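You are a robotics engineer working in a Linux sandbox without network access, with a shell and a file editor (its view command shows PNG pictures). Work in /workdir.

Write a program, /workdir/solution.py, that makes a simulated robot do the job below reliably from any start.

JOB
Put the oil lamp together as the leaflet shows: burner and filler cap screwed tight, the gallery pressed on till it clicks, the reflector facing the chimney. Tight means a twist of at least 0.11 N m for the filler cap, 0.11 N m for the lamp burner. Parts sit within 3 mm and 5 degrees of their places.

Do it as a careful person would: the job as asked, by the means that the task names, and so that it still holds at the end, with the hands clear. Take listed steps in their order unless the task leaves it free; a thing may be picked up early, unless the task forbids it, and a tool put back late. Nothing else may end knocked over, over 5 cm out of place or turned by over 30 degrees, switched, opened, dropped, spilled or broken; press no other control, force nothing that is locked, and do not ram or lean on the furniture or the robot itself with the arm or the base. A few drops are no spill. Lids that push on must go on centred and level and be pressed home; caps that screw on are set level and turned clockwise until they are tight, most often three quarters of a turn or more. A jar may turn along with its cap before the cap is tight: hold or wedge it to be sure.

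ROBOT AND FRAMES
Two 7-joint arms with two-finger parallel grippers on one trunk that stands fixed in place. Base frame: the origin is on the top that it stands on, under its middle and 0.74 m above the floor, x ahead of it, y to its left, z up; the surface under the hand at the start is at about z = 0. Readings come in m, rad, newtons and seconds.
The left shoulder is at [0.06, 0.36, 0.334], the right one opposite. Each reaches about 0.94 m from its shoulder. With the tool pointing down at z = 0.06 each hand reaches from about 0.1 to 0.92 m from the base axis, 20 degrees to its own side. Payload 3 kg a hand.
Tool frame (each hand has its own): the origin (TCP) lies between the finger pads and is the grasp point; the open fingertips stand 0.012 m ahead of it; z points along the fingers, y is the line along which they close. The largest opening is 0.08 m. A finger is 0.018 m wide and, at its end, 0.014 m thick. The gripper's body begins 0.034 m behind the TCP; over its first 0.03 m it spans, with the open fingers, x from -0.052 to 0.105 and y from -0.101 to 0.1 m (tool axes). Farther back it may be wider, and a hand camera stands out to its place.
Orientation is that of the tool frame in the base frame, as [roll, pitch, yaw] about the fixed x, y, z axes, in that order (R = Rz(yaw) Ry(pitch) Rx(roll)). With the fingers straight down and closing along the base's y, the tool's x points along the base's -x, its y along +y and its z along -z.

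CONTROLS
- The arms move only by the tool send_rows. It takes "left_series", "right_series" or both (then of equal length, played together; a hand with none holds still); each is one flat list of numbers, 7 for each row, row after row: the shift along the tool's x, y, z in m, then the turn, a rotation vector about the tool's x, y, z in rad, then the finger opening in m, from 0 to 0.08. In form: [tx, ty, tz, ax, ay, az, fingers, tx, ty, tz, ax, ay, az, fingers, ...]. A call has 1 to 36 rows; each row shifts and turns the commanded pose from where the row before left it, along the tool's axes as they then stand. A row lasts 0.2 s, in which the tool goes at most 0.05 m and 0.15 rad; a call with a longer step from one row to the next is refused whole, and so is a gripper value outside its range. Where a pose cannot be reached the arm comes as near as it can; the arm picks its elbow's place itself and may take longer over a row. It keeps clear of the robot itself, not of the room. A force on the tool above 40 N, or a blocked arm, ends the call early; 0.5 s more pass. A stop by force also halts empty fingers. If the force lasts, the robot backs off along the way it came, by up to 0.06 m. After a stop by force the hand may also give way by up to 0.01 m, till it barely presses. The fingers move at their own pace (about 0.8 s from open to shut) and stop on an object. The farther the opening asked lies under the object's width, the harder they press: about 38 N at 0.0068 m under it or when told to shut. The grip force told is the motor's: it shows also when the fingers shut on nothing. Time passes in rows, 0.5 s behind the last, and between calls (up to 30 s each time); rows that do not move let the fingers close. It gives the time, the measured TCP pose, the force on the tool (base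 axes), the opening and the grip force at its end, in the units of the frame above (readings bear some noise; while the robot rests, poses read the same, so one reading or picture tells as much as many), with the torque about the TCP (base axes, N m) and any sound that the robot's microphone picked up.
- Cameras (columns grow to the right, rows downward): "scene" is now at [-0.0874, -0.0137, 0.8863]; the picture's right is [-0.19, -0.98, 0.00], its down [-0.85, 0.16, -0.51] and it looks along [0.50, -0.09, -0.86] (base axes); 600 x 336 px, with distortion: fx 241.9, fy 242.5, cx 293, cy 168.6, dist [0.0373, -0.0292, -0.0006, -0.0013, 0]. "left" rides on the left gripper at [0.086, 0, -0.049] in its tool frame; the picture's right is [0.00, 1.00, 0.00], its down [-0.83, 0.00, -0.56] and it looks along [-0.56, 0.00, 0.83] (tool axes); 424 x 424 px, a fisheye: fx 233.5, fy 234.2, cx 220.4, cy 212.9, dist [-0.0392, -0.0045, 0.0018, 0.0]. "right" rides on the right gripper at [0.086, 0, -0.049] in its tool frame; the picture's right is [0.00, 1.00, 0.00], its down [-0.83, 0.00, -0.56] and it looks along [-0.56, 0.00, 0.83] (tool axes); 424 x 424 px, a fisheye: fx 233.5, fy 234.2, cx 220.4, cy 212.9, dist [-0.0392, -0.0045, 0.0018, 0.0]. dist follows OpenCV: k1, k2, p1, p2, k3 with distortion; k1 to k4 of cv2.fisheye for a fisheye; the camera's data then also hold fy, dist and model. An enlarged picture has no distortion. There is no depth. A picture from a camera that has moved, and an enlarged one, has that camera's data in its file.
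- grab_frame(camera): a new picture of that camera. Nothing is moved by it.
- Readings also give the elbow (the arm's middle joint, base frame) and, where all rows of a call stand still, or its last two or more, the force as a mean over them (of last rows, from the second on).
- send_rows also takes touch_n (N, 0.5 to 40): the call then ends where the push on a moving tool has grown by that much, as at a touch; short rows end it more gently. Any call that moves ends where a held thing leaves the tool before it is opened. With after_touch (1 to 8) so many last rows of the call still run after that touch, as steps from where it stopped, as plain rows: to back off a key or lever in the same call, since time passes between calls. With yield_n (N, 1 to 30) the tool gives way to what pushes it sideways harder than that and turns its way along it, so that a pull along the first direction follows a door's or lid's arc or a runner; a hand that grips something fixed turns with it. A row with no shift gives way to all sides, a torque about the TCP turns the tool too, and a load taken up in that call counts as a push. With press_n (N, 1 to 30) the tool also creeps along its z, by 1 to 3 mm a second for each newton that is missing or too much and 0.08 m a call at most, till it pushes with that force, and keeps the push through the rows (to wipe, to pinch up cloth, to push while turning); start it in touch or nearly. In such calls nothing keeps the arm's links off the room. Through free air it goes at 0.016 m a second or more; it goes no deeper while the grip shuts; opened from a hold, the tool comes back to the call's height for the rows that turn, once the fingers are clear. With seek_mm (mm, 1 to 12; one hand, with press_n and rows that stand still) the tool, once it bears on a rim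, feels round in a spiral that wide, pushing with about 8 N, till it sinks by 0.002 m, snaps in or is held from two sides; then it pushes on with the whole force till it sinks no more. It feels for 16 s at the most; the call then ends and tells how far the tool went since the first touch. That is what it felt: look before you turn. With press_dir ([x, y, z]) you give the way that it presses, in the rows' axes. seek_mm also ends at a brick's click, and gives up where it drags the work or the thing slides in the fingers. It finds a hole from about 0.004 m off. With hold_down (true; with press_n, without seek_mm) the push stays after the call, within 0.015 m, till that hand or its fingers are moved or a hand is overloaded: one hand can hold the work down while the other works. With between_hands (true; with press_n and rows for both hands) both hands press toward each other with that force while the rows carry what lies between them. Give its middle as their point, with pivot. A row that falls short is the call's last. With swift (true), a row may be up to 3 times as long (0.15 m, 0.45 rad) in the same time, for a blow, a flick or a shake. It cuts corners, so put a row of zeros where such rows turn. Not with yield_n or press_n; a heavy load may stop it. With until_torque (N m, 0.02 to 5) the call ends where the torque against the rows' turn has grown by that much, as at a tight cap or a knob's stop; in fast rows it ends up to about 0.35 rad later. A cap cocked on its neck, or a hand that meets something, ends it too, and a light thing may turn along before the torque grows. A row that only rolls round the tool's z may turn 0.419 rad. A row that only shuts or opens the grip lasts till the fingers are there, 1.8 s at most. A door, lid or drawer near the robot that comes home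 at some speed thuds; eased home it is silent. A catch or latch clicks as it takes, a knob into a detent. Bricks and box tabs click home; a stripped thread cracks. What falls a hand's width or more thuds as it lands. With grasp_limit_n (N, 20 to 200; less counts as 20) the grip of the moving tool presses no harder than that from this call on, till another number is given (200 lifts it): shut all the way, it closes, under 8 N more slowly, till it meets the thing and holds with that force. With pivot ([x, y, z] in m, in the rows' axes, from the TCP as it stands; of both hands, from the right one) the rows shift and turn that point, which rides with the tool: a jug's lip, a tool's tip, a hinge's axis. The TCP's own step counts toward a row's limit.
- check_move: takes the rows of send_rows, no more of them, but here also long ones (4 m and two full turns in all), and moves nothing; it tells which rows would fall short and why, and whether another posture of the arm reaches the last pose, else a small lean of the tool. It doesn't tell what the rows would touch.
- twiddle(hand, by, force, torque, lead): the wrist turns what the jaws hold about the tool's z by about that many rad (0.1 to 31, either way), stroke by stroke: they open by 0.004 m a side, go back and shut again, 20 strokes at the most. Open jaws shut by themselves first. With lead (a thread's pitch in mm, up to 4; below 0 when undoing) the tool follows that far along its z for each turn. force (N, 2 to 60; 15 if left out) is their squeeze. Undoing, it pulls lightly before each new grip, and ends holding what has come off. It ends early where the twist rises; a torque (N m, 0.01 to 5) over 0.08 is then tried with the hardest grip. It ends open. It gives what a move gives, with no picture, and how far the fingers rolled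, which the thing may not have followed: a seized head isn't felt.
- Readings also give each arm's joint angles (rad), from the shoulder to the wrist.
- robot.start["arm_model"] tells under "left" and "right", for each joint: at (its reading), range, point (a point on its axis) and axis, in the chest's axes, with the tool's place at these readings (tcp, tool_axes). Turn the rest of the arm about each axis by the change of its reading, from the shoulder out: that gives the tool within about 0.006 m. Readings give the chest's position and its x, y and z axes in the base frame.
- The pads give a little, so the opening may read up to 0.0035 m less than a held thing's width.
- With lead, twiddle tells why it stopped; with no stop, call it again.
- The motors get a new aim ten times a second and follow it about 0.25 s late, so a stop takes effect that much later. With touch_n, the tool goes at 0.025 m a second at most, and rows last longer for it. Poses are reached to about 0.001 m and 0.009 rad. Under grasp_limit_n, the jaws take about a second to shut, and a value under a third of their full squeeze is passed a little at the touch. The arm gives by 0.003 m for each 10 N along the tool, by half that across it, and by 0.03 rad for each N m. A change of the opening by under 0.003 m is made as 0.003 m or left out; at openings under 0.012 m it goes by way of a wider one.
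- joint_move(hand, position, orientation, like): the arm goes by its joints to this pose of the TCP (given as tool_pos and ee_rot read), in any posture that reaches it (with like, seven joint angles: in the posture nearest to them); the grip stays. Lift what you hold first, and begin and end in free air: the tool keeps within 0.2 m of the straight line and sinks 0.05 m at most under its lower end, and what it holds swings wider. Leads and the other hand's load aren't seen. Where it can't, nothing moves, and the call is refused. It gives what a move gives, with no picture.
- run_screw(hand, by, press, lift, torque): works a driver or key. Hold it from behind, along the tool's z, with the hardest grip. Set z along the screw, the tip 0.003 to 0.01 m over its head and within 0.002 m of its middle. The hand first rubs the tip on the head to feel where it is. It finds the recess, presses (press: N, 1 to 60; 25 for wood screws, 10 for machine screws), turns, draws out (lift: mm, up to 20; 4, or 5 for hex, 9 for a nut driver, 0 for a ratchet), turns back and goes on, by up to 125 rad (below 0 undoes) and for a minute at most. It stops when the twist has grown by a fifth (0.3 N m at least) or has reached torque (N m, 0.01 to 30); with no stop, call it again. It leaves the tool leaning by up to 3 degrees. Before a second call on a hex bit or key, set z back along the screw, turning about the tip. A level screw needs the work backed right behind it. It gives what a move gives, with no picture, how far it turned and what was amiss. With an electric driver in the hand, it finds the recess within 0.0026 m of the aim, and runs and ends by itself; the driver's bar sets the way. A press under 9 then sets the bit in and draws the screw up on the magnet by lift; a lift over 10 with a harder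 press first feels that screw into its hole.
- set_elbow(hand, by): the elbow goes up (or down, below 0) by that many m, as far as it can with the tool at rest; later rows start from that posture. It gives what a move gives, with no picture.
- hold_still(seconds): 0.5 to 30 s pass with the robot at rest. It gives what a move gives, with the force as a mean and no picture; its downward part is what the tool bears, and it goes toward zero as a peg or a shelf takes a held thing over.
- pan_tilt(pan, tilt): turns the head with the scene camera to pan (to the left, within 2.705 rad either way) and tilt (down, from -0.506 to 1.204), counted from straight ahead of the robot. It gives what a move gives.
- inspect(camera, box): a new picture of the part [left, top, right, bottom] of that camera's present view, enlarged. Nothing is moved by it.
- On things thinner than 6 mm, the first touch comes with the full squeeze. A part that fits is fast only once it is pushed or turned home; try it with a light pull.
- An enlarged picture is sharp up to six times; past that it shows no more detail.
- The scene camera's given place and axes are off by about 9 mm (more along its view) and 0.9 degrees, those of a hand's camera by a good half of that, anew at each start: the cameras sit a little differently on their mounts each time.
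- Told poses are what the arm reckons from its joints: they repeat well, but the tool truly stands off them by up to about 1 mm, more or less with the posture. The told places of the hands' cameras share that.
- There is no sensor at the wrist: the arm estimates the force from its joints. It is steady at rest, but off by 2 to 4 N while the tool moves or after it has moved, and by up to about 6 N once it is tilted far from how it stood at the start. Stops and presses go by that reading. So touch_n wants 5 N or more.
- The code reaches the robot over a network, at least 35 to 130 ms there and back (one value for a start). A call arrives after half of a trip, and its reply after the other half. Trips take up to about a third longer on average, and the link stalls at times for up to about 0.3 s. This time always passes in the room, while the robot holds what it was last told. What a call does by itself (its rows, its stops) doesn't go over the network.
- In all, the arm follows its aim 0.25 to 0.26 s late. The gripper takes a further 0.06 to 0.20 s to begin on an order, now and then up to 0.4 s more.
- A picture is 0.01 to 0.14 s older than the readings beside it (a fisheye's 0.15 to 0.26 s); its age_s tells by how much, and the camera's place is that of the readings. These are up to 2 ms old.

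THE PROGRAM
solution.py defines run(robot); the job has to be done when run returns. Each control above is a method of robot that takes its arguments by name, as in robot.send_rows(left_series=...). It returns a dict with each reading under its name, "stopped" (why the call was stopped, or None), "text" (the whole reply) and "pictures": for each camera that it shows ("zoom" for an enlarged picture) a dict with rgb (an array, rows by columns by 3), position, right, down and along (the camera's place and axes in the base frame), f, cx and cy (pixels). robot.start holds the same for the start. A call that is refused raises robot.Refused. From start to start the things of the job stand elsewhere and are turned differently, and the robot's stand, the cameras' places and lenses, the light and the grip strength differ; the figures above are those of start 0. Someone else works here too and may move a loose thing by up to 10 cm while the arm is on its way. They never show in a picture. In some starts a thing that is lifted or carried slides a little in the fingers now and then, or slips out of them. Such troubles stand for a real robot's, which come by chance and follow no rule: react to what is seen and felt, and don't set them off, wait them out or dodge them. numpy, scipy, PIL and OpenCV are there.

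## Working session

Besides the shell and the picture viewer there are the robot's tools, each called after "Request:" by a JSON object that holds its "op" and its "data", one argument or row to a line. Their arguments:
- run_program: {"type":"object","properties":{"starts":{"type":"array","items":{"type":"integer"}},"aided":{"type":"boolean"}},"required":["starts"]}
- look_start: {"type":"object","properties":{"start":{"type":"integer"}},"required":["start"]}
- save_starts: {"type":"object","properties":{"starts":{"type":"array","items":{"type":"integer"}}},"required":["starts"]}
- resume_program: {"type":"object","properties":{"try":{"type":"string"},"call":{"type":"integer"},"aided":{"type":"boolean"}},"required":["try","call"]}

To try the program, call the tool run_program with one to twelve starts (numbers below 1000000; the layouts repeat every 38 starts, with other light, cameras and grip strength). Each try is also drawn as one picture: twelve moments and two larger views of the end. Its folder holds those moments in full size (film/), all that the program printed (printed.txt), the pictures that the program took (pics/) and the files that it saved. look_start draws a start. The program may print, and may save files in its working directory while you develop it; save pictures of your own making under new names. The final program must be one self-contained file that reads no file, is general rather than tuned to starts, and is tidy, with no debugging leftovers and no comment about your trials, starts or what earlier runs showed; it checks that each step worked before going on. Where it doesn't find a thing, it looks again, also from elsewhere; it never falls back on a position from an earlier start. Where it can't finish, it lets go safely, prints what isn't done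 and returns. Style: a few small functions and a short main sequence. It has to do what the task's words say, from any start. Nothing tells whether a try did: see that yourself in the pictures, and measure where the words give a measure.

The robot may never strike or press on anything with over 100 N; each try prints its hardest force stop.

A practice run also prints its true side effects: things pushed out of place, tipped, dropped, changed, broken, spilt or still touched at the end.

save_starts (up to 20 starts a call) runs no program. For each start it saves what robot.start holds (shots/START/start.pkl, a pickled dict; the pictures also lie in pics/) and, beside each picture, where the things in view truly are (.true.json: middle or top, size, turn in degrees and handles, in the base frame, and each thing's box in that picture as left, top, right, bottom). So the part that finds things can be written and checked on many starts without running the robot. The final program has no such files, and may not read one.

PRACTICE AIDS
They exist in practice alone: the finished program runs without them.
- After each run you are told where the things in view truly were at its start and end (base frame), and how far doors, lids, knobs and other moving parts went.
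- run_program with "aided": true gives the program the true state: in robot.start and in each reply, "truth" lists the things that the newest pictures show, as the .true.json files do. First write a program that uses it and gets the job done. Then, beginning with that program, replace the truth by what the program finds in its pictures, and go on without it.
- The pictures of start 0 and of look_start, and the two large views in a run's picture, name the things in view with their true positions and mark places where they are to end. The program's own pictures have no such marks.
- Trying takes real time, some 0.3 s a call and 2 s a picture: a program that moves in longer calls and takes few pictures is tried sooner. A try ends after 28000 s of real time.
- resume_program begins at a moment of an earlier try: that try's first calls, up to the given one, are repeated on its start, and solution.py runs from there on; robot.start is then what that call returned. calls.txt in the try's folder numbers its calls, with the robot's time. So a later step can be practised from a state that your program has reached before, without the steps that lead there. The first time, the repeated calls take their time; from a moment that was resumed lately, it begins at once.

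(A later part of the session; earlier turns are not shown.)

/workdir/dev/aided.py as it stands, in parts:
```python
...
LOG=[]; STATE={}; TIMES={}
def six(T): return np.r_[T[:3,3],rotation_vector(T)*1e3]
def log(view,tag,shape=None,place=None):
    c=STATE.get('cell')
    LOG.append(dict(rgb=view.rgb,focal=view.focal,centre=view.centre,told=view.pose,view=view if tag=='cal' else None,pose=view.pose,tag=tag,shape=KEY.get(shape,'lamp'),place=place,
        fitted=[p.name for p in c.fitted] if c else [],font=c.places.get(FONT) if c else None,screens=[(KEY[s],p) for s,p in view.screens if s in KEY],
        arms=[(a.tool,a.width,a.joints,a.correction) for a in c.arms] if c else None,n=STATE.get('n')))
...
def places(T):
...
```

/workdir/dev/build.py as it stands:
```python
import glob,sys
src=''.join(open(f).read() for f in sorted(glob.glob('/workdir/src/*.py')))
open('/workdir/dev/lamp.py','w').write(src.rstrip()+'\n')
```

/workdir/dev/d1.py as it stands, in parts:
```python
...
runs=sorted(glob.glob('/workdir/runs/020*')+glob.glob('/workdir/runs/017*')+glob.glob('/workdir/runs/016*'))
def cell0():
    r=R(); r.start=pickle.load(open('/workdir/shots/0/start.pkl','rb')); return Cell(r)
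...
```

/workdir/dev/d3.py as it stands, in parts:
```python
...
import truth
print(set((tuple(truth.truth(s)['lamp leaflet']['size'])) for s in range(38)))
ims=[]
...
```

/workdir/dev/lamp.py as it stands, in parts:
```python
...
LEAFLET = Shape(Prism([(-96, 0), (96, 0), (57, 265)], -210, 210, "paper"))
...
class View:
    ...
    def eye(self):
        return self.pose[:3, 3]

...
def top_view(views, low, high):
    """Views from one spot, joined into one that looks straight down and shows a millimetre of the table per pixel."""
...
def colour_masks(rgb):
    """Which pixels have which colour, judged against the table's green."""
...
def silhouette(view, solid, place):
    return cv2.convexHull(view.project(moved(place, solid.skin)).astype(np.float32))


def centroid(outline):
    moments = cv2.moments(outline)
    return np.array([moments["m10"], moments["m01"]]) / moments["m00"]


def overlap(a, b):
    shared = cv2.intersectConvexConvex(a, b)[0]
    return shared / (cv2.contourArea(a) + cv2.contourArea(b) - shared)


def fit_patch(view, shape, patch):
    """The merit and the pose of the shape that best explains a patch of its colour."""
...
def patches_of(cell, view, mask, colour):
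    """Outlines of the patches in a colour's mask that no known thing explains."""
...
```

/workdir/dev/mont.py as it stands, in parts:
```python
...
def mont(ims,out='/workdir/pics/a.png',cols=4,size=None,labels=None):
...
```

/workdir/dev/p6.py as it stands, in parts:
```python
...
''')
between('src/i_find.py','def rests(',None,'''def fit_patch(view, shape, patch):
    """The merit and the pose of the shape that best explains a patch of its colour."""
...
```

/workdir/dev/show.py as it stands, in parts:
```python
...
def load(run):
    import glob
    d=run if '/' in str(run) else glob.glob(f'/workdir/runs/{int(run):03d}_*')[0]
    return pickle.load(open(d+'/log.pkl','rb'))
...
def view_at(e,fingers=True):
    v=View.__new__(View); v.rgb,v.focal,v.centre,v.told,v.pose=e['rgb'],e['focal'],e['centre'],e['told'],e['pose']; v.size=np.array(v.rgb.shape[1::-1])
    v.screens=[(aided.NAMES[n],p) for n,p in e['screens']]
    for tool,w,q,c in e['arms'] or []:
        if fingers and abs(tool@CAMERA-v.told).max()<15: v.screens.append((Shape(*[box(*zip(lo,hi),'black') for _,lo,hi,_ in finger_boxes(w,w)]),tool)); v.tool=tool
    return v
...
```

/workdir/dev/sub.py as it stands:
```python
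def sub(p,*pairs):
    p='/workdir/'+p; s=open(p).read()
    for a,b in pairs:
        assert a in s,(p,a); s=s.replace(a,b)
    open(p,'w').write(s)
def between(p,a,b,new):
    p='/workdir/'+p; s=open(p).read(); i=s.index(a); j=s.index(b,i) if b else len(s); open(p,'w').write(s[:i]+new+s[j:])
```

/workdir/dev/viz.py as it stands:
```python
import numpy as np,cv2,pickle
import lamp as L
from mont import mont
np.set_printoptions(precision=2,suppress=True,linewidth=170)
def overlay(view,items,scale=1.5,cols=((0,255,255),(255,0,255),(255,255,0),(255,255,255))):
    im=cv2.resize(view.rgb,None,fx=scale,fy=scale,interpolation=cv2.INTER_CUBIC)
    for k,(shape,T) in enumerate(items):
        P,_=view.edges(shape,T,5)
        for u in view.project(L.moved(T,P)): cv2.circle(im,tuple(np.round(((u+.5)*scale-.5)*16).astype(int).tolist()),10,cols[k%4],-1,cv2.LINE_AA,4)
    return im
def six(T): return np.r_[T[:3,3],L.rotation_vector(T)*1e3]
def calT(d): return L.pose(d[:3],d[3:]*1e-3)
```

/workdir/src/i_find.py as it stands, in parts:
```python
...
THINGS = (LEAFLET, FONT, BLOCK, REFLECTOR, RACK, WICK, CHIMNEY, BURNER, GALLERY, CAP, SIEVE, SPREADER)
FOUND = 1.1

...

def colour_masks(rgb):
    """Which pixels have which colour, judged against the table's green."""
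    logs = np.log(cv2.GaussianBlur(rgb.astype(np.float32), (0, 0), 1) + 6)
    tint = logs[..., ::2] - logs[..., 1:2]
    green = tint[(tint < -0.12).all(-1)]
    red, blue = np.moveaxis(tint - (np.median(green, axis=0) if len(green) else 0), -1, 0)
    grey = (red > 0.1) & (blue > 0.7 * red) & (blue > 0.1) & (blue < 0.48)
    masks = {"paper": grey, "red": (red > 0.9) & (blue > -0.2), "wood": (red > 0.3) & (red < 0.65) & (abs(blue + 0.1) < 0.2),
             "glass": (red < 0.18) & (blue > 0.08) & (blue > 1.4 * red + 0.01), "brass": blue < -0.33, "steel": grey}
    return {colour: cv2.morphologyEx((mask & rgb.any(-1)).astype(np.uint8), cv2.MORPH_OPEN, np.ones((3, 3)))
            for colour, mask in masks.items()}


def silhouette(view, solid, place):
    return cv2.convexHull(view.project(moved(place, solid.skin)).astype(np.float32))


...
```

View /workdir/pics/a.png

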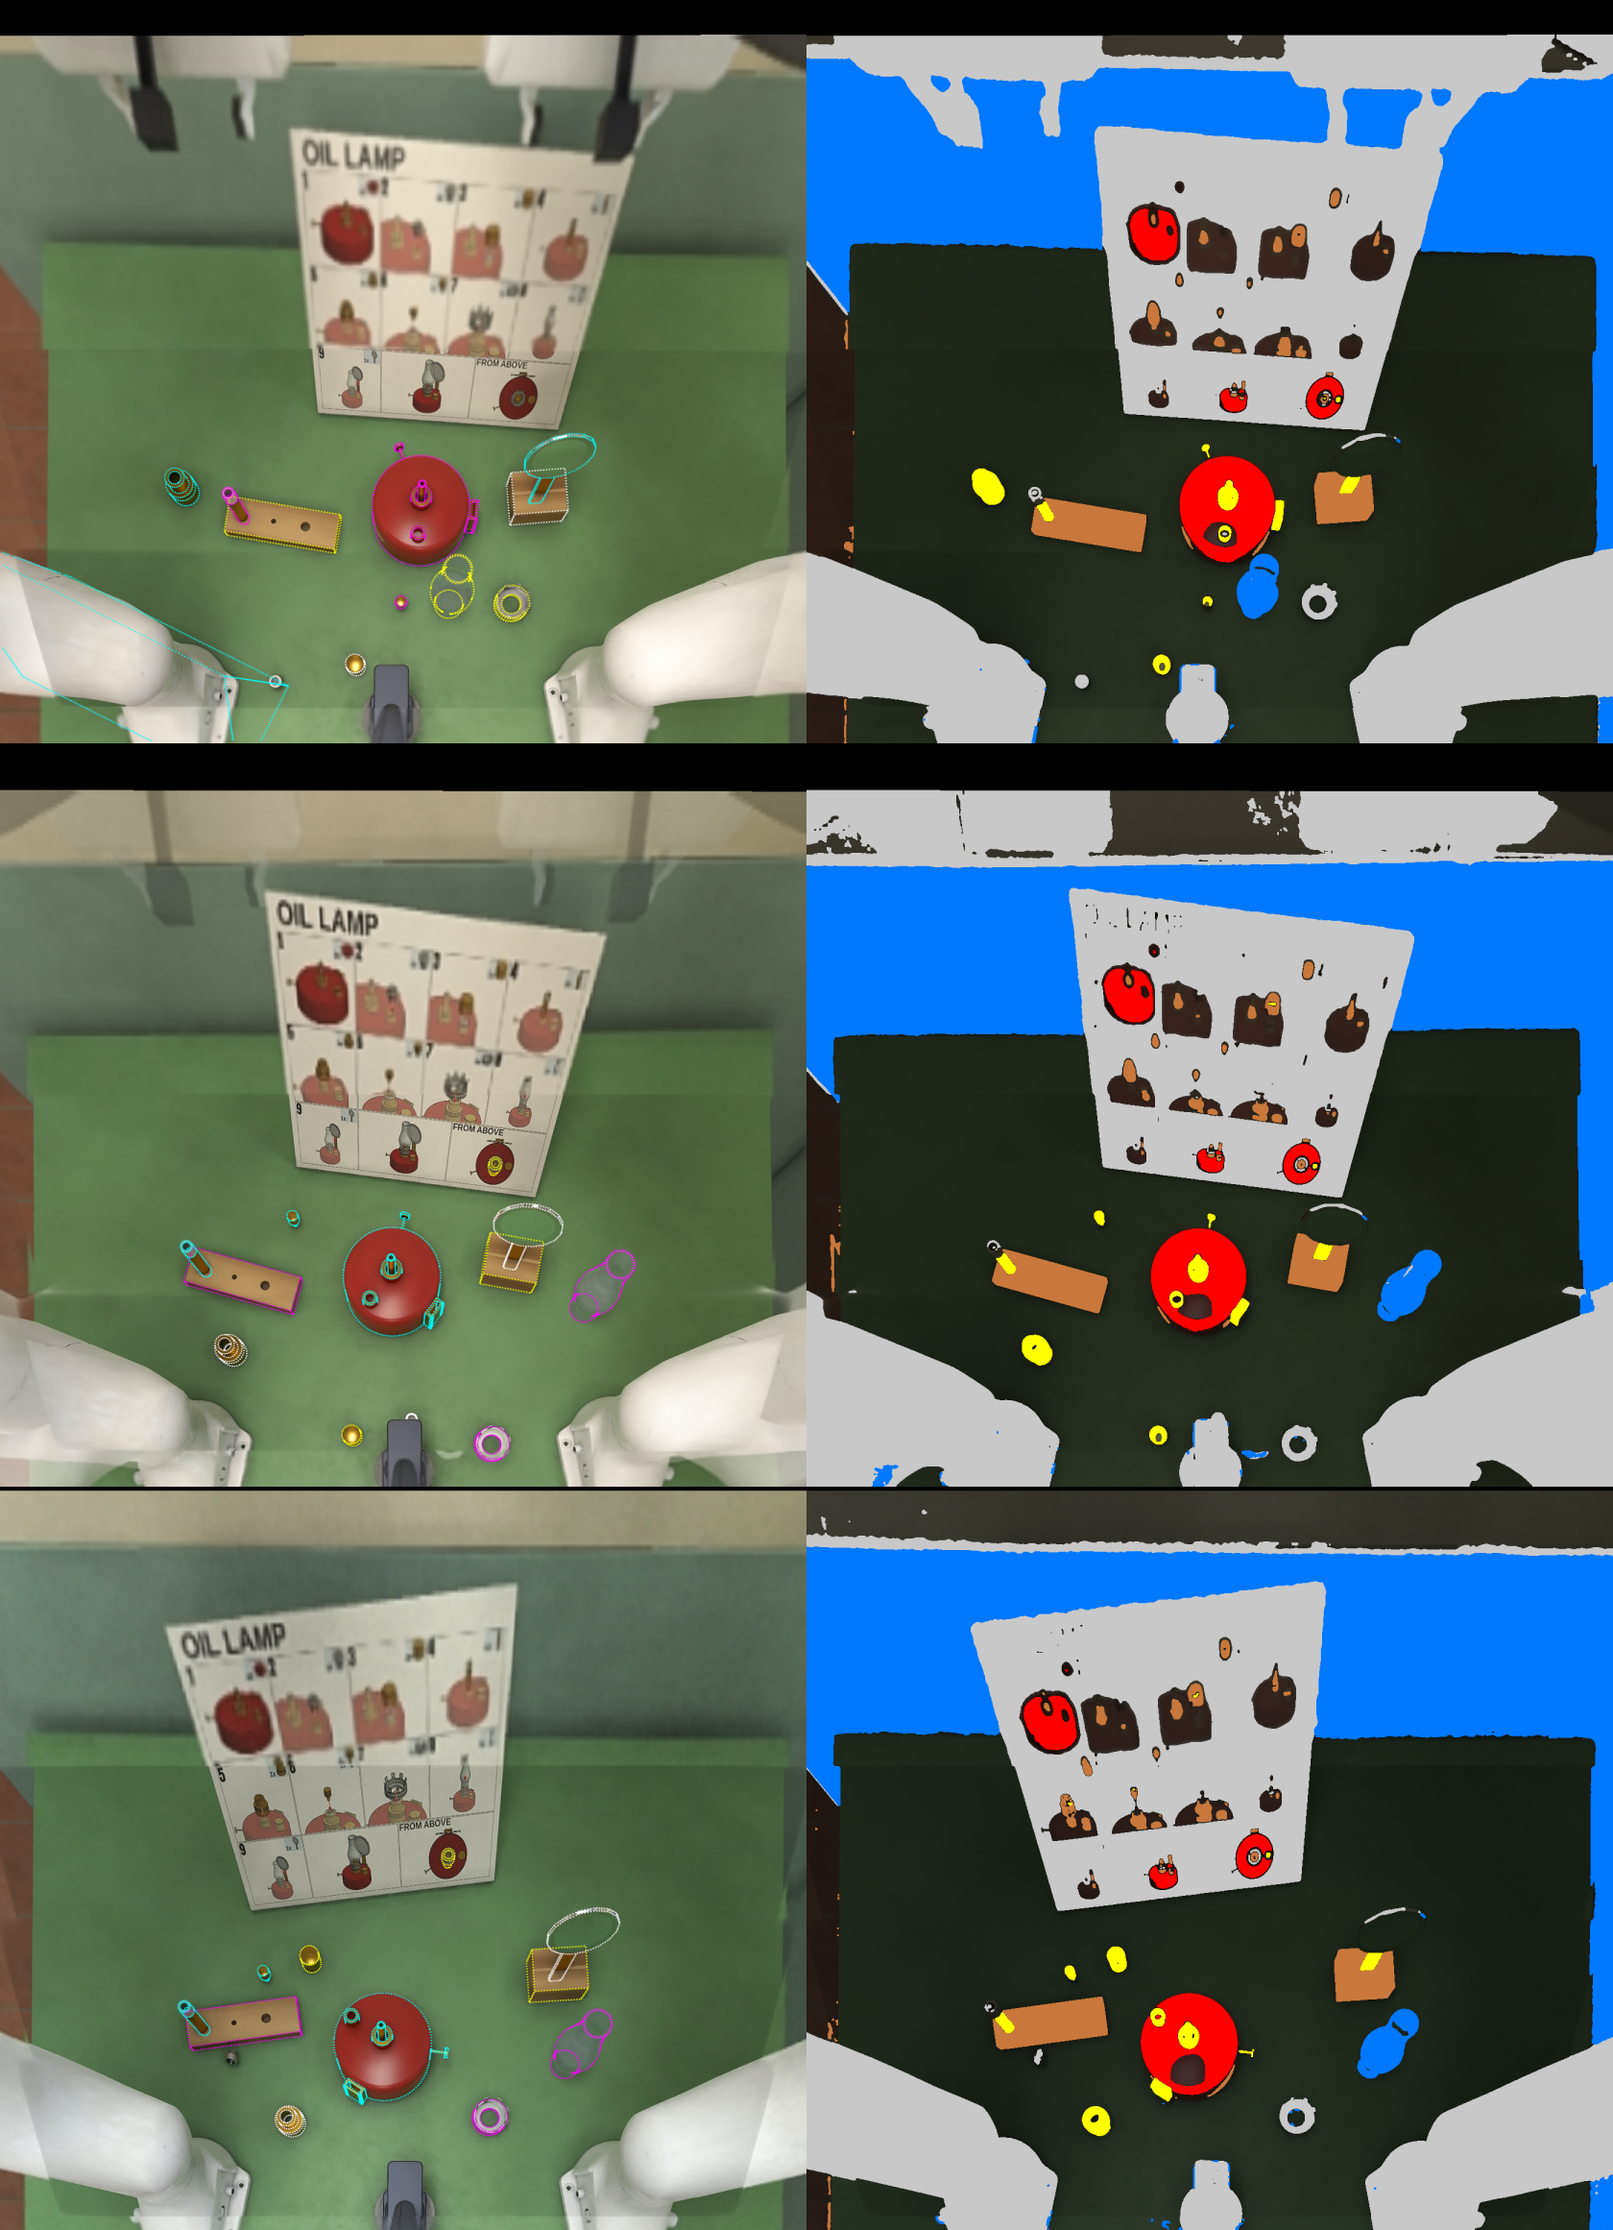

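```bash
cd /workdir/dev && cat > d4.py <<'E'
from d1 import *
r=runs[16]; LOG,T=load(r); V=[view_at(e,False) for e in LOG if e['tag'] in('A','tile','scene','Ascene')][:13]
v=top_view(V,np.array([-40,-700]),np.array([1250,700])); W=aided.places(T); c=cell0()
m=colour_masks(v.rgb)['paper']; P=patches_of(c,v,m,'paper')
print(six(W[LEAFLET]),T['lamp leaflet'])
for p in P:
    a=cv2.contourArea(p)/LEAFLET.radius**2
    if a>.15:
        mer,pl=fit_patch(v,LEAFLET,p); print(a,centroid(p),mer,None if pl is None else six(pl), overlap(silhouette(v,LEAFLET.solids[0],W[LEAFLET]),p))
mont([cv2.resize(overlay(v,[(LEAFLET,W[LEAFLET])],1),None,fx=.6,fy=.6)],cols=1)
E
python3 d4.py
```

```text
[644.    72.     0.     0.     0.   122.17] {'name': 'lamp leaflet', 'centre': [0.644, 0.072, 0.133], 'size': [0.42, 0.193, 0.265], 'yaw': -83.0, 'tilt': 0, 'foot_top_z': [0.0, 0.265]}
1.2996624207641214 [ 195.54 1143.78] 1.0916254326137773 [  94.5   420.8     0.      0.      0.   -367.32] 0.0
1.4622154651503232 [1224.5  1155.06] 1.0693524150960465 [   73.29  -468.93     0.      -0.      -0.   -2634.2 ] 0.0
0.18076186377601952 [ 36.94 435.35] 0 None 0.0
8.194617780584078 [667.21 344.07] 0.8694631093343852 [716.04  49.78  -0.01   0.     0.    -0.62] 0.4382730512240242
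```

View /workdir/pics/a.png

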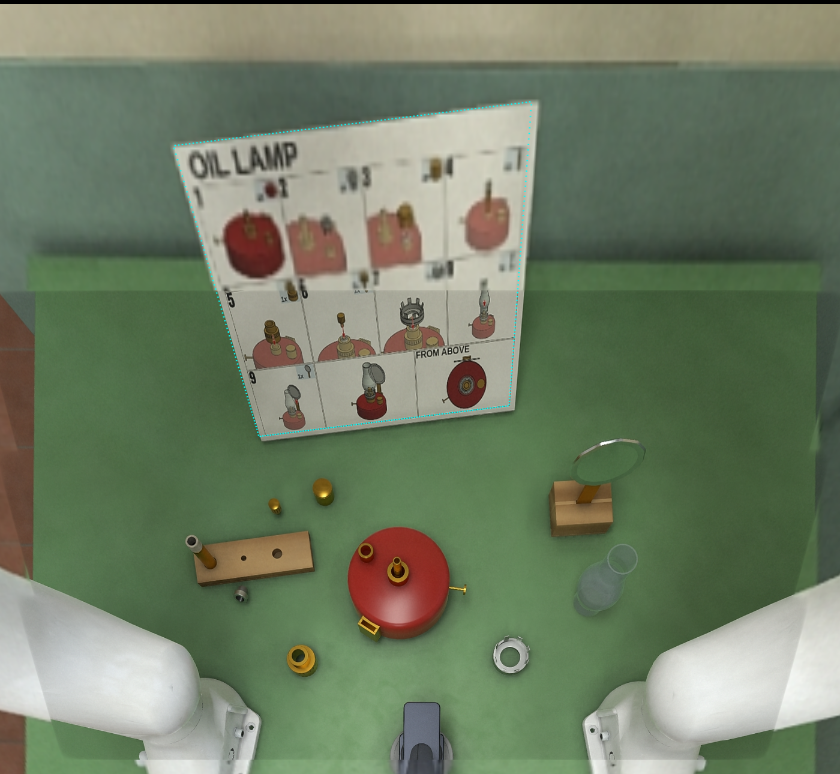

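```bash
cd /workdir/dev && cat > d5.py <<'E'
from d1 import *
for k in range(len(runs)):
    r=runs[k]; LOG,T=load(r); V=[view_at(e,False) for e in LOG if e['tag'] in('A','tile','scene','Ascene')][:13]
    if not V: continue
    v=top_view(V,np.array([-40,-700]),np.array([1250,700])); W=aided.places(T)
    logs = np.log(cv2.GaussianBlur(v.rgb.astype(np.float32), (0, 0), 1) + 6)
    tint = logs[..., ::2] - logs[..., 1:2]
    g=(tint < -0.12).all(-1); tint=tint-np.median(tint[g],axis=0); br=logs.mean(-1)-np.median(logs.mean(-1)[g])
    F=np.dstack([tint,br])
    m=cv2.fillConvexPoly(np.zeros(v.rgb.shape[:2],np.uint8),silhouette(v,LEAFLET.solids[0],W[LEAFLET]).astype(np.int32),1)
    ring=(cv2.erode(m,np.ones((51,51)))>0)&~(cv2.erode(m,np.ones((61,61)))>0)
    out=(cv2.dilate(m,np.ones((121,121)))>0)&~(cv2.dilate(m,np.ones((71,71)))>0); out[400:]=False
    print(k,r[-3:],'paper',np.percentile(F[ring],[10,50],axis=0).T.ravel(),'wall',np.percentile(F[out],[50,90],axis=0).T.ravel(), 'eye',v.eye.round())
E
python3 d5.py
```

```text
0 t10 paper [ 0.26  0.27  0.25  0.29 -0.09  0.56] wall [0.1  0.2  0.23 0.28 0.06 0.14] eye [-95.   0. 878.]
1 t26 paper [ 0.26  0.27  0.26  0.29 -0.42  0.56] wall [ 0.1   0.14  0.23  0.26 -0.04  0.11] eye [-95.   0. 878.]
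2 t33 paper [ 0.26  0.28  0.26  0.29 -0.21  0.5 ] wall [ 0.11  0.24  0.24  0.31 -0.04  0.33] eye [-95.   0. 878.]
3 rt5 paper [ 0.26  0.28  0.25  0.28 -0.27  0.58] wall [0.11 0.27 0.23 0.32 0.08 0.44] eye [-95.   0. 878.]
4 t38 paper [0.27 0.27 0.25 0.29 0.24 0.58] wall [0.11 0.25 0.23 0.3  0.07 0.61] eye [-95.  -0. 878.]
5 t48 paper [0.26 0.27 0.25 0.29 0.15 0.61] wall [0.09 0.11 0.23 0.25 0.02 0.12] eye [-95.  -0. 878.]
6 t49 paper [-0.    0.27  0.    0.29 -0.23  0.53] wall [0.21 0.28 0.25 0.3  0.14 0.73] eye [-95.  -0. 878.]
7 t55 paper [ 0.26  0.27  0.25  0.29 -0.49  0.53] wall [ 0.1   0.25  0.23  0.33 -0.01  0.38] eye [-95.  -0. 878.]
8 t60 paper [ 0.24  0.28  0.27  0.29 -0.17  0.56] wall [0.27 0.33 0.3  0.33 0.07 0.56] eye [-95.  -0. 878.]
9 t62 paper [ 0.19  0.26  0.23  0.28 -0.01  0.56] wall [0.11 0.29 0.22 0.24 0.09 0.46] eye [-95.  -0. 878.]
10 t64 paper [ 0.    0.27 -0.01  0.28 -0.09  0.54] wall [0.27 0.29 0.27 0.29 0.2  0.68] eye [-95.  -0. 878.]
11 t74 paper [ 0.27  0.28  0.26  0.28 -0.44  0.55] wall [0.1  0.25 0.25 0.39 0.04 0.2 ] eye [-95.   0. 878.]
12 100 paper [0.27 0.28 0.27 0.31 0.15 0.6 ] wall [ 0.1   0.12  0.24  0.26 -0.11 -0.  ] eye [-95.   0. 878.]
13 102 paper [ 0.26  0.27  0.23  0.27 -0.05  0.62] wall [ 0.08  0.1   0.21  0.22 -0.02  0.14] eye [-95.   0. 878.]
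14 110 paper [0.26 0.28 0.23 0.27 0.01 0.55] wall [0.1  0.25 0.21 0.24 0.1  0.33] eye [-95.   0. 878.]
16 113 paper [ 0.26  0.28  0.24  0.27 -0.06  0.59] wall [0.1  0.12 0.22 0.24 0.08 0.16] eye [-95.   0. 878.]
17 t76 paper [0.27 0.28 0.25 0.28 0.04 0.52] wall [ 0.11  0.24  0.22  0.25 -0.08  0.12] eye [-95.   0. 878.]
18 t77 paper [0.23 0.27 0.24 0.28 0.08 0.58] wall [0.26 0.32 0.19 0.23 0.23 0.38] eye [-95.   0. 878.]
19 t79 paper [0.26 0.27 0.23 0.27 0.01 0.62] wall [0.09 0.1  0.22 0.24 0.09 0.19] eye [-95.  -0. 878.]
21 t87 paper [ 0.28  0.29  0.27  0.29 -0.14  0.57] wall [0.11 0.21 0.24 0.25 0.07 0.16] eye [-95.  -0. 878.]
23 t99 paper [0.27 0.28 0.27 0.29 0.21 0.59] wall [ 0.1   0.14  0.23  0.26 -0.05  0.11] eye [-95.  -0. 878.]
```

```bash
cd /workdir/dev && cat > /tmp/e.py <<'E'
from sub import *
between('src/i_find.py','def colour_masks','def silhouette','''def colour_masks(rgb):
    """Which pixels have which colour, judged against the table's green."""
    logs = np.log(cv2.GaussianBlur(rgb.astype(np.float32), (0, 0), 1) + 6)
    tints = np.dstack([logs[..., ::2] - logs[..., 1:2], logs.mean(-1)])
    table = tints[(tints[..., :2] < -0.12).all(-1)]
    red, blue, light = np.moveaxis(tints - (np.median(table, axis=0) if len(table) else 0), -1, 0)
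    grey = (red > 0.1) & (blue > 0.7 * red) & (blue > 0.1) & (blue < 0.48)
    masks = {"paper": grey & (red > 0.18) & (light > 0.2), "red": (red > 0.9) & (blue > -0.2),
             "wood": (red > 0.3) & (red < 0.65) & (abs(blue + 0.1) < 0.2),
             "glass": (red < 0.18) & (blue > 0.08) & (blue > 1.4 * red + 0.01), "brass": blue < -0.33, "steel": grey}
    return {colour: cv2.morphologyEx((mask & rgb.any(-1)).astype(np.uint8), cv2.MORPH_OPEN, np.ones((3, 3)))
            for colour, mask in masks.items()}


''')
sub('src/i_find.py',('FOUND = 1.1','FOUND = 1.2'))
E
PYTHONPATH=. python3 /tmp/e.py && python3 build.py && (python3 d1.py "range(0,12)" > /tmp/a.txt & python3 d1.py "range(12,24)" > /tmp/b.txt; wait; cat /tmp/a.txt /tmp/b.txt)
```

```text
0 t10 ['lamp leaflet'] leaf 754/-24d 1.12 | leaf 641/31d 1.10 | leaf 122/-2d 0.96 | font 19/-0d 1.73 | rack 19/-0d 1.74 | bloc 22/-0d 1.68 | refl 23/1d 0.57(0.17) | wick 17 0.88(0.08) | chim 19 1.39 | cap 19 1.78 | burn 17 1.74 | spre 19 1.56 | siev 19 1.85 | gall 22 1.77 10
1 t26 [] leaf 13/2d 1.68 | font 9/1d 1.66 | rack 9/1d 1.73 | bloc 8/1d 1.68 | refl 8/1d 0.57(0.32) | wick 10 0.89(0.07) | chim 13 1.40 | cap 5 1.89 | burn 13 1.79 | spre 11 1.70 | gall 12 1.75 | siev 12 1.63 15
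2 t33 [] leaf 32/-3d 1.20 | font 6/-0d 1.68 | rack 13/0d 1.78 | bloc 8/0d 1.73 | refl 6/-0d 0.60(0.22) | wick 14 0.87(0.10) | chim 6 1.64 | cap 6 1.76 | burn 9 1.76 | spre 12 1.66 | gall 10 1.67 | siev 9 1.57 13
3 rt5 ['lamp leaflet'] leaf 807/18d 1.13 | leaf 670/-36d 1.09 | leaf 126/-5d 1.02 | font 5/-1d 1.75 | rack 4/-1d 1.83 | bloc 6/-1d 1.79 | refl 5/-0d 0.64(0.22) | wick 4 0.90(0.04) | chim 6 1.60 | cap 4 1.83 | burn 4 1.76 | spre 4 1.71 | gall 6 1.81 | siev 2 1.43 8
4 t38 [] leaf 34/0d 1.66 | font 13/1d 1.74 | rack 15/1d 1.89 | bloc 16/-0d 1.65 | refl 16/1d 0.57(0.14) | wick 14 0.90(0.06) | chim 16 1.69 | cap 16 1.85 | burn 13 1.77 | spre 13 1.69 | gall 17 1.71 | siev 10 1.40 9
5 t48 [] leaf 12/-0d 1.86 | font 9/0d 1.78 | rack 7/0d 1.74 | bloc 9/0d 1.71 | refl 10/0d 0.58(0.29) | wick 6 0.88(0.10) | chim 8 1.40 | cap 7 1.80 | burn 5 1.76 | spre 7 1.64 | siev 7 1.80 | gall 9 1.78 10
6 t49 ['lamp leaflet'] leaf 813/22d 1.08 | leaf 626/-31d 1.07 | leaf 121/-2d 0.92 | font 26/-1d 1.78 | rack 31/0d 1.84 | bloc 31/-0d 1.76 | refl 32/-1d 0.51(0.31) | wick 33 0.88(0.19) | chim 25 1.57 | cap 28 1.83 | burn 37 1.82 | spre 33 1.71 | siev 28 1.81 | gall 31 1.72 12
7 t55 [] leaf 66/0d 1.27 | font 15/-1d 1.72 | rack 20/-1d 1.73 | bloc 18/-0d 1.71 | refl 18/-1d 0.64(0.13) | wick 23 0.82(0.09) | chim 14 1.42 | cap 21 1.78 | burn 26 1.73 | spre 26 1.65 | gall 20 1.75 | siev 28 1.29 9
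8 t60 ['lamp leaflet'] leaf 65/-8d 1.12 | leaf 711/14d 1.11 | leaf 806/-34d 1.08 | font 24/1d 1.71 | rack 19/-0d 1.78 | bloc 24/0d 1.66 | refl 24/1d 0.66(0.17) | wick 19 0.89(0.08) | chim 24 1.55 | burn 17 1.79 | spre 19 1.66 | cap 15 1.38 | gall 19 1.81 | siev 23 1.52 11
9 t62 ['filler sieve'] leaf 20/1d 1.95 | font 19/0d 1.70 | rack ? 1.83 | bloc 19/1d 1.72 | refl 18/1d 0.63(0.27) | wick 24 0.86(0.09) | chim 18 1.58 | cap 18 1.78 | burn 22 1.74 | spre 24 1.71 | gall 16 1.80 8
10 t64 [] leaf 53/-2d 1.62 | font 32/-0d 1.67 | bloc 34/-1d 1.71 | rack 37/-0d 1.71 | refl 34/-0d 0.55(0.19) | wick 36 0.84(0.08) | chim 25 1.39 | cap 36 1.85 | burn 35 1.74 | spre 35 1.62 | gall 30 1.78 | siev 34 1.64 17
11 t74 [] leaf 16/-1d 1.70 | font 16/1d 1.73 | rack 19/-1d 1.77 | bloc 17/0d 1.64 | refl 17/1d 0.58(0.20) | wick 19 0.88(0.04) | chim 15 1.58 | cap 22 1.88 | burn 20 1.77 | spre 16 1.69 | gall 16 1.80 | siev 21 1.47 11
12 100 ['filler sieve'] leaf 20/-1d 1.83 | font 17/-1d 1.73 | rack 18/-1d 1.83 | bloc 15/-1d 1.76 | refl 16/-0d 0.63(0.29) | wick 19 0.86(0.07) | chim 13 1.54 | cap 14 1.77 | burn 17 1.74 | spre 18 1.68 | gall 12 1.78 11
13 102 [] leaf 13/-1d 1.79 | font 13/-0d 1.69 | rack 15/-1d 1.76 | bloc 11/-1d 1.70 | refl 12/-0d 0.55(0.14) | wick 16 0.87(0.06) | chim 13 1.37 | cap 12 1.84 | burn 17 1.77 | spre 15 1.73 | gall 13 1.81 | siev 15 1.58 10
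14 110 [] leaf 8/-1d 1.92 | font 6/-1d 1.74 | bloc 9/-0d 1.76 | rack ? 1.75 | refl 9/-0d 0.64(0.22) | wick 8 0.84(0.18) | chim 8 1.63 | burn 5 1.83 | cap 6 1.79 | spre 9 1.68 | siev 6 1.84 | gall 7 1.79 10
16 113 ['filler sieve'] leaf 5/2d 1.67 | font 14/-1d 1.69 | rack 12/-0d 1.74 | bloc 16/-0d 1.70 | refl 15/-0d 0.58(0.29) | wick 11 0.85(0.08) | chim 16 1.51 | cap 12 1.87 | burn 12 1.79 | spre 12 1.73 | gall 16 1.79 | siev 22 1.05 11
17 t76 [] leaf 4/0d 1.76 | font 8/1d 1.74 | rack 9/1d 1.88 | bloc 6/0d 1.65 | refl 5/1d 0.65(0.26) | wick 10 0.89(0.05) | chim 6 1.70 | cap 6 1.83 | burn 9 1.77 | spre 8 1.71 | gall 6 1.70 | siev 13 1.41 9
18 t77 [] leaf 22/1d 1.92 | font 22/1d 1.71 | rack 25/0d 1.71 | bloc ? 1.64 | refl 20/1d 0.53(0.24) | wick 25 0.90(0.08) | chim 19 1.33 | cap 22 1.84 | burn 24 1.73 | spre 22 1.69 | gall 24 1.67 | siev 23 1.43 15
19 t79 [] leaf 5/-0d 1.84 | font 6/-1d 1.78 | rack 4/-1d 1.79 | bloc 9/-1d 1.71 | refl 8/-0d 0.64(0.32) | wick 4 0.86(0.07) | chim 8 1.47 | cap 5 1.86 | spre 3 1.72 | burn 4 1.64 | siev 3 1.69 | gall 11 1.59 13
21 t87 [] leaf 7/-0d 1.83 | font 14/-1d 1.79 | rack 11/-0d 1.87 | bloc 14/-1d 1.82 | refl 14/-1d 0.61(0.30) | wick 11 0.86(0.18) | chim 16 1.58 | cap 12 1.79 | burn 11 1.77 | spre 13 1.65 | siev 12 1.82 | gall 14 1.73 13
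23 t99 [] leaf 28/-2d 1.70 | font 8/-2d 1.78 | bloc 2/-1d 1.71 | rack 12/-1d 1.68 | refl 3/-0d 0.59(0.21) | wick 14 0.87(0.08) | chim 1 1.46 | cap 21 1.88 | burn 16 1.79 | spre 9 1.73 | siev 9 1.88 | gall 6 1.78 12
```

```bash
cd /workdir/runs && cat 017_start38/out.txt | cut -c1-190 | head -150; for r in 017*; do echo $r; grep -E '^  fitted' $r/out.txt | awk -F']' '{print $2}' | awk '{printf "%s ",$1}'; echo; done
```

```text
cal [ -6.33  -0.6    8.41  14.72   0.83 -12.02] [ 212.62 -149.88    0.02    0.      0.    -64.89] [0.88, 0.87, 0.88, 0.84]
cal [ 3.07  0.6  -5.22 -2.01 -2.25 -5.18] [ 212.47 -151.27   -0.01    0.      0.    -63.34] [0.84, 0.82, 0.84, 0.84]
  @ 50
filler sieve right cost 0.21 tilt 0.3 [1.05 1.05 0.15 1.06 0.15 1.17 1.07] 76.6
  ! MOVED 56 filler sieve [0.33, 0.34, 0.011] [0.367, 0.389, 0.011] -90.0 -103.0
  loose [  355.02   368.63    -0.       0.       0.   -1570.8 ] [-28.63  25.02] 0.04 T[367.0, 389.0, 11.0, 0.0]
filler sieve: it is not where it was seen
  refind {'name': 'filler sieve', 'centre': [0.367, 0.389, 0.011], 'size': [0.022, 0.022, 0.022], 'yaw': -103.0, 'tilt': 0, 'foot_top_z': [0.0, 0.022]}
filler sieve left cost 0.49 tilt 0.3 [-0.57  0.01  0.46  2.81  0.09  0.62  0.11] 101.7
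  loose [  365.82   389.64    -0.02    -0.      -0.   -1797.69] [-0.36 -1.29] 0.69 T[367.0, 389.0, 11.0, 0.0]
  grip 20.5
  held 0 ([-0.5, 0.3, 0.7, -0.9], 0.68) ([-1.3, 0.3, 1.3, 0.4], 0.73) ([-2.1, 0.4, 1.4, 28.5], 0.75)
  mouth [ 0.25  1.36 -0.    0.    0.    1.22] 0.91
  @ 76
  over [ 0.44  0.29 17.27]
  in 80 [ 0.44  0.29 -1.  ] [-0.6  1.8  3.5] False
  @ 82
  mouth [  0.31   0.07   0.14   0.     0.   -12.26] 0.88
  fitted [ 0.16  0.13  0.29 -1.54  7.18  0.  ] 0.87 T[271.0, -155.0, 76.0, 65.0]
  @ 84
filler cap left cost 0.06 tilt 0.0 [ 0.86  0.47  0.05  2.13 -0.05  0.54 -1.13] 134.3
  loose [  410.24   -90.62    -0.21    -0.      -0.   -2338.74] [-1.88 -1.48] 0.83 T[410.0, -93.0, 13.0, 0.0]
  grip 30.6
  held 1 ([0.4, 0.1, 0.7, -0.4], 0.4) ([-1.4, 0.3, 4.7, 0.1], 0.76) ([-1.4, 0.3, 4.7, 0.3], 0.76)
  mouth [0.01 0.23 0.16 0.   0.   9.51] 0.88
  @ 99
  over [-0.27  0.38 25.08]
  in 103 [-0.11  0.08 20.04] [ 0.9  1.4 -0.7] True
  seek 104 [1.   1.13 5.16] [-1.4  0.7  0.6] it sank and bears ag
  @ 106
  arc left 4.2 [ 1.18  0.32 -0.    2.21  0.    0.62  1.4 ] 168.5
  mouth [-0.16  0.08  0.36  0.    0.   -0.05] 0.9
  fitted [ -0.     0.76   4.93 -20.97  24.03  -0.  ] 0.82 T[271.0, -153.0, 85.0, 72.0]
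  turn -3.74 [1.7 1.2 5. ] [ 0.31 -0.12 -0.13] False
  mouth [-0.58 -0.63  0.09  0.    0.    0.41] 0.71
  fitted [ -0.12   0.27   4.84 -21.8   -4.66   0.  ] 0.54 T[271.0, -153.0, 84.0, 71.0]
  turn -3.75 [-0.2  5.3  3.6] [ 0.11 -0.14 -0.01] False
  mouth [-0.03 -0.14 -0.05  0.    0.    0.09] 0.72
  fitted [ -0.09   0.26   3.36 -22.26  -0.85   0.  ] 0.59 T[271.0, -154.0, 82.0, 69.0]
  turn -3.74 [0.2 8.4 2.2] [0.14 0.02 0.  ] False
  mouth [ 0.07 -0.01 -0.07  0.    0.    0.01] 0.69
  fitted [ -0.07   0.18   1.98 -23.89   0.33   0.  ] 0.59 T[271.0, -154.0, 81.0, 68.0]
  turn -3.74 [2.2 1.7 1.7] [ 0.02 -0.11 -0.13] False
  mouth [-0.03 -0.23  0.06  0.    0.    0.15] 0.7
  fitted [  0.03   0.17   0.82 -22.58  -2.39   0.  ] 0.61 T[271.0, -154.0, 80.0, 67.0]
  turn -1.46 [-1.4 -0.2  0.7] [ 0.16 -0.28 -0.03] True
  mouth [ 0.21  0.03  0.12  0.    0.   -0.02] 0.7
  fitted [ -0.03   0.18   0.07 -20.12   2.35   0.  ] 0.62 T[271.0, -154.0, 79.0, 66.0]
  ! 146 248.8 None the twist at the wrist rose to the torque asked for
  twiddle 146 0.192 248.8
  mouth [ 0.23  0.93  0.27  0.    0.   -0.6 ] 0.91
  fitted [ 0.47  0.36 -1.88 -7.3  26.17  0.  ] 0.87 T[271.0, -154.0, 79.0, 66.0]
  @ 149
wick left cost 0.04 tilt 0.0 [ 0.49  0.08  0.    2.55  0.    0.51 -0.58] 250.8
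  loose [  461.13   149.96     3.93     0.45    -0.19 -1588.25] [-1.94 -0.91] 0.86 T[462.0, 148.0, 45.0, 4.0]
  grip 19.4
  held 0 ([-0.8, 0.2, 0.5, -1.3], 0.87) ([-1.2, 0.2, 0.7, 0.7], 0.88) ([-1.2, 0.2, 0.8, 1.9], 0.88)
  mouth [0.64 0.59 0.06 0.   0.   0.64] 0.89
  @ 162
  over [-0.4   0.53 85.87]
  in 166 [-0.7   0.36 79.96] [-1.2  0.6  0.9] True
  seek 167 [-0.06 -0.96 -0.03] [-0.5  1.2  0.2] 
  @ 169
  mouth [-0.13 -0.02  0.11  0.    0.    1.53] 0.86
  fitted [ 0.13  0.01 -1.08 -2.3   3.23  0.  ] 0.87 T[213.0, -151.0, 71.0, 30.0]
  @ 171
burner left cost 0.09 tilt 0.0 [ 0.83  0.13  0.    2.64  0.    0.37 -0.88] 285.0
  loose [  349.32    47.05    -0.04     0.       0.   -1448.62] [-2.11 -0.43] 0.77 T[350.0, 45.0, 22.0, 0.0]
  grip 30.6
  held 0 ([-1.4, 0.3, 0.8, 5.2], 0.84) ([-1.5, 0.3, 0.9, 5.2], 0.84) ([-1.5, 0.4, 0.9, 9.9], 0.84)
  mouth [-0.52  0.22 -0.08  0.    0.   -0.23] 0.82
  @ 186
  over [ 0.51  0.03 54.44]
  in 190 [ 0.7  -0.3  30.79] [-1.6 -0.1 -0.5] True
  seek 191 [ 1.09 -1.37  4.37] [-1.3  0.2  1.7] it sank and bears ag
  @ 193
  arc left 4.2 [ 1.28  0.23  0.    2.29 -0.    0.62  1.37] 317.6
  mouth [-0.44 -0.71  0.1   0.    0.    9.5 ] 0.77
  fitted [ 0.27  0.2   4.77  0.    1.45 -0.  ] 0.79 T[213.0, -150.0, 91.0, 69.0]
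  turn -3.81 [1.8 0.9 2.5] [-0.03  0.03 -0.11] False
  mouth [ 0.9   0.18 -0.32  0.    0.    2.32] 0.72
  fitted [ 0.35  0.14  3.61 -7.63 10.87 -0.  ] 0.81 T[213.0, -150.0, 90.0, 68.0]
  turn -3.8 [-1.2  1.1  2.8] [ 0.16 -0.05 -0.06] False
  mouth [-0.03 -0.06 -0.27  0.    0.   -1.73] 0.74
  fitted [ 0.33  0.09  2.36 -4.27 12.14  0.  ] 0.79 T[213.0, -150.0, 88.0, 66.0]
  turn -3.79 [-1.4  1.9  1.9] [ 0.01 -0.19 -0.18] False
  mouth [-0.28 -0.19 -0.17  0.    0.    3.5 ] 0.74
  fitted [-0.1   0.08  1.16 -3.18  9.85 -0.  ] 0.78 T[213.0, -150.0, 87.0, 65.0]
  turn -2.45 [1.4 1.9 2.8] [ 0.15 -0.07 -0.16] False
  mouth [ 0.39  0.   -0.1   0.    0.   -0.98] 0.73
  fitted [ 0.1   0.16  0.31 -7.04 12.61  0.  ] 0.79 T[213.0, -150.0, 86.0, 64.0]
  twiddle 227 1.204 380.5
  mouth [ 0.1   0.42 -0.04  0.    0.   -0.16] 0.74
  fitted [-0.12  0.16  0.01 -1.06 -8.63  0.  ] 0.78 T[213.0, -150.0, 86.0, 64.0]
  twiddle 232 1.204 392.1
  mouth [-0.35 -0.18 -0.04  0.    0.    0.74] 0.74
  fitted [-0.03  0.03 -0.37 -1.98 -6.33 -0.  ] 0.77 T[213.0, -150.0, 85.0, 63.0]
  twiddle 237 1.204 403.8
  mouth [ 0.06 -0.08 -0.05  0.    0.   -0.62] 0.74
  fitted [ 0.15  0.2  -0.91 -4.69 13.7  -0.  ] 0.8 T[213.0, -150.0, 85.0, 63.0]
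  ! 242 420.7 None the twist at the wrist rose to the torque asked for
  twiddle 242 0.017 420.7
  mouth [ 0.28 -0.01  0.08  0.    0.    0.  ] 0.8
  fitted [-0.15  0.26 -0.54  1.3  -7.56 -0.  ] 0.79 T[213.0, -150.0, 85.0, 63.0]
  @ 245
flame spreader left cost 0.12 tilt 0.0 [ 0.88  0.16  0.09  2.66 -0.04  0.32 -0.73] 422.7
  loose [  297.8     14.35    -0.17    -0.      -0.   -1727.88] [-1.31 -0.41] 0.87 T[298.0, 13.0, 14.0, 0.0]
  grip 16.9
  held 0 ([0.1, 0.3, 0.3, 0.6], 0.8) ([0.0, 0.3, 0.4, 0.6], 0.82) ([-0.0, 0.3, 0.4, 2.4], 0.82)
  mouth [-0.02  0.52 -0.22  0.    0.   -4.18] 0.81
  @ 260
  over [ 0.06  0.15 18.02]
  in 264 [ 0.06  0.15 -1.  ] [0.1 0.2 0.1] False
  @ 266
  mouth [ -0.12  -0.1    0.04   0.     0.   -13.1 ] 0.8
  fitted [ 0.06  0.   -0.88  8.61  0.43  0.  ] 0.86 T[213.0, -150.0, 112.0, 98.0]
  @ 268
gallery left cost 0.51 tilt 0.0 [ 0.96  0.81  0.05  1.55 -0.06  0.79 -1.24] 451.8
  loose [ 434.83 -234.26    0.2     0.      0.   1640.61] [ 1.68 -0.95] 0.64 T[434.0, -236.0, 13.0, 0.0]
  grip 56.5
  held 0 ([-1.4, 0.2, 0.6, 3.6], 0.58) ([-1.8, 0.2, 1.0, -0.2], 0.59) ([-1.8, 0.2, 1.0, -0.2], 0.59)
  mouth [ 0.22 -0.26  0.04  0.    0.    6.3 ] 0.78
  @ 283
  over [ 0.35  0.46 41.34]
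  in 287 [ 0.64 -0.32 17.53] [-0.7  0.1  1.8] True
  seek 288 [-0.5  -0.52  0.93] [-0.9  1.3  2.6] it sank and bears ag
  ! 289 484.4 snap None
  press [-0.5  -0.82 -0.57] [-3.7 11.9 27.6] snap
  @ 291
  mouth [-0.15 -0.04  0.23  0.    0.    2.74] 0.74
  fitted [-0.23 -0.19 -1.48  1.4  -2.16 -0.  ] 0.71 T[213.0, -150.0, 102.0, 89.0]
  @ 293
chimney right cost 0.7 tilt 0.3 [-0.27 -0.42 -0.05  2.83 -0.    1.02  0.07] 487.8
  loose [ 332.07 -444.5     0.07    0.      0.   1448.62] [2.37 1.23] 0.48 T[333.0, -447.0, 75.0, 0.0]
  grip 40.7
  held 0 ([-0.8, 0.2, -0.1, -1.2], 0.41) ([-1.1, 0.3, 0.2, 0.9], 0.43) ([-1.9, 0.1, 1.0, 7.5], 0.43)
  mouth [-2.23 -0.66 -0.01  0.    0.   -1.42] 0.48
  @ 312
  over [ 0.63  0.23 36.94]
  in 316 [0.55 0.71 0.07] [ 0.2 -1.3  3.1] True
  @ 318
  mouth [ 0.99 -0.1  -0.12  0.    0.    5.64] 0.61
  fitted [ 0.06 -0.03  0.06 -5.09 -9.11 -0.  ] 0.66 T[214.0, -150.0, 169.0, 94.0]
  @ 320
reflector right cost 1.09 tilt 1.05 [-0.65 -0.35  0.13  2.88  0.83  1.47 -2.68] 532.1
  loose [  311.17  -288.6      4.03    15.97   -13.17 -1522.18] [-18.32  -0.43] 0.7 T[311.0, -307.0, 97.0, 4.0]
reflector right cost 1.42 tilt 1.2 [-1.17 -0.32  0.64  2.89  0.98  1.64 -2.84] 541.3
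  loose [  311.53  -302.24     3.97    15.     -11.65 -1503.35] [13.65 -0.3 ] 0.75 T[311.0, -307.0, 97.0, 4.0]
  grip 4.0
  held 0 ([0.0, 0.2, 0.0, -0.3], 0.8) ([-0.1, 0.2, 6.5, -0.1], 0.79) ([-0.0, 0.2, 5.4, -80.5], 0.82)
017_start38
0.87 0.82 0.54 0.59 0.59 0.61 0.62 0.87 0.87 0.79 0.81 0.79 0.78 0.79 0.78 0.77 0.8 0.79 0.86 0.71 0.66 
017_start48
0.94 0.89 0.8 0.78 0.77 0.81 0.77 0.77 0.79 0.81 0.8 0.77 0.81 0.78 0.77 0.78 0.77 0.77 0.86 0.88 0.81 0.77 0.75 0.75 0.77 0.8 0.75 0.84 0.86 0.66 0.6 
017_start49

017_start55
0.91 0.88 0.73 0.79 0.81 0.82 0.83 0.8 0.91 0.89 
017_start60
0.89 0.89 0.79 0.79 0.78 0.79 0.79 0.79 0.89 0.86 0.83 0.8 0.79 0.8 0.79 0.81 0.78 0.8 0.78 0.83 0.88 0.67 0.56 
017_start62
0.99 0.86 0.79 0.8 0.75 0.8 0.8 0.77 0.88 0.86 0.81 0.82 0.81 0.81 0.82 0.8 0.81 0.79 0.82 0.88 
017_start64

017_start74
0.81 0.86 0.79 0.8 0.8 0.79 0.8 0.79 0.85 0.87 0.79 0.83 0.8 0.81 0.8 0.8 0.8 0.8 0.82 0.76 0.67 
```

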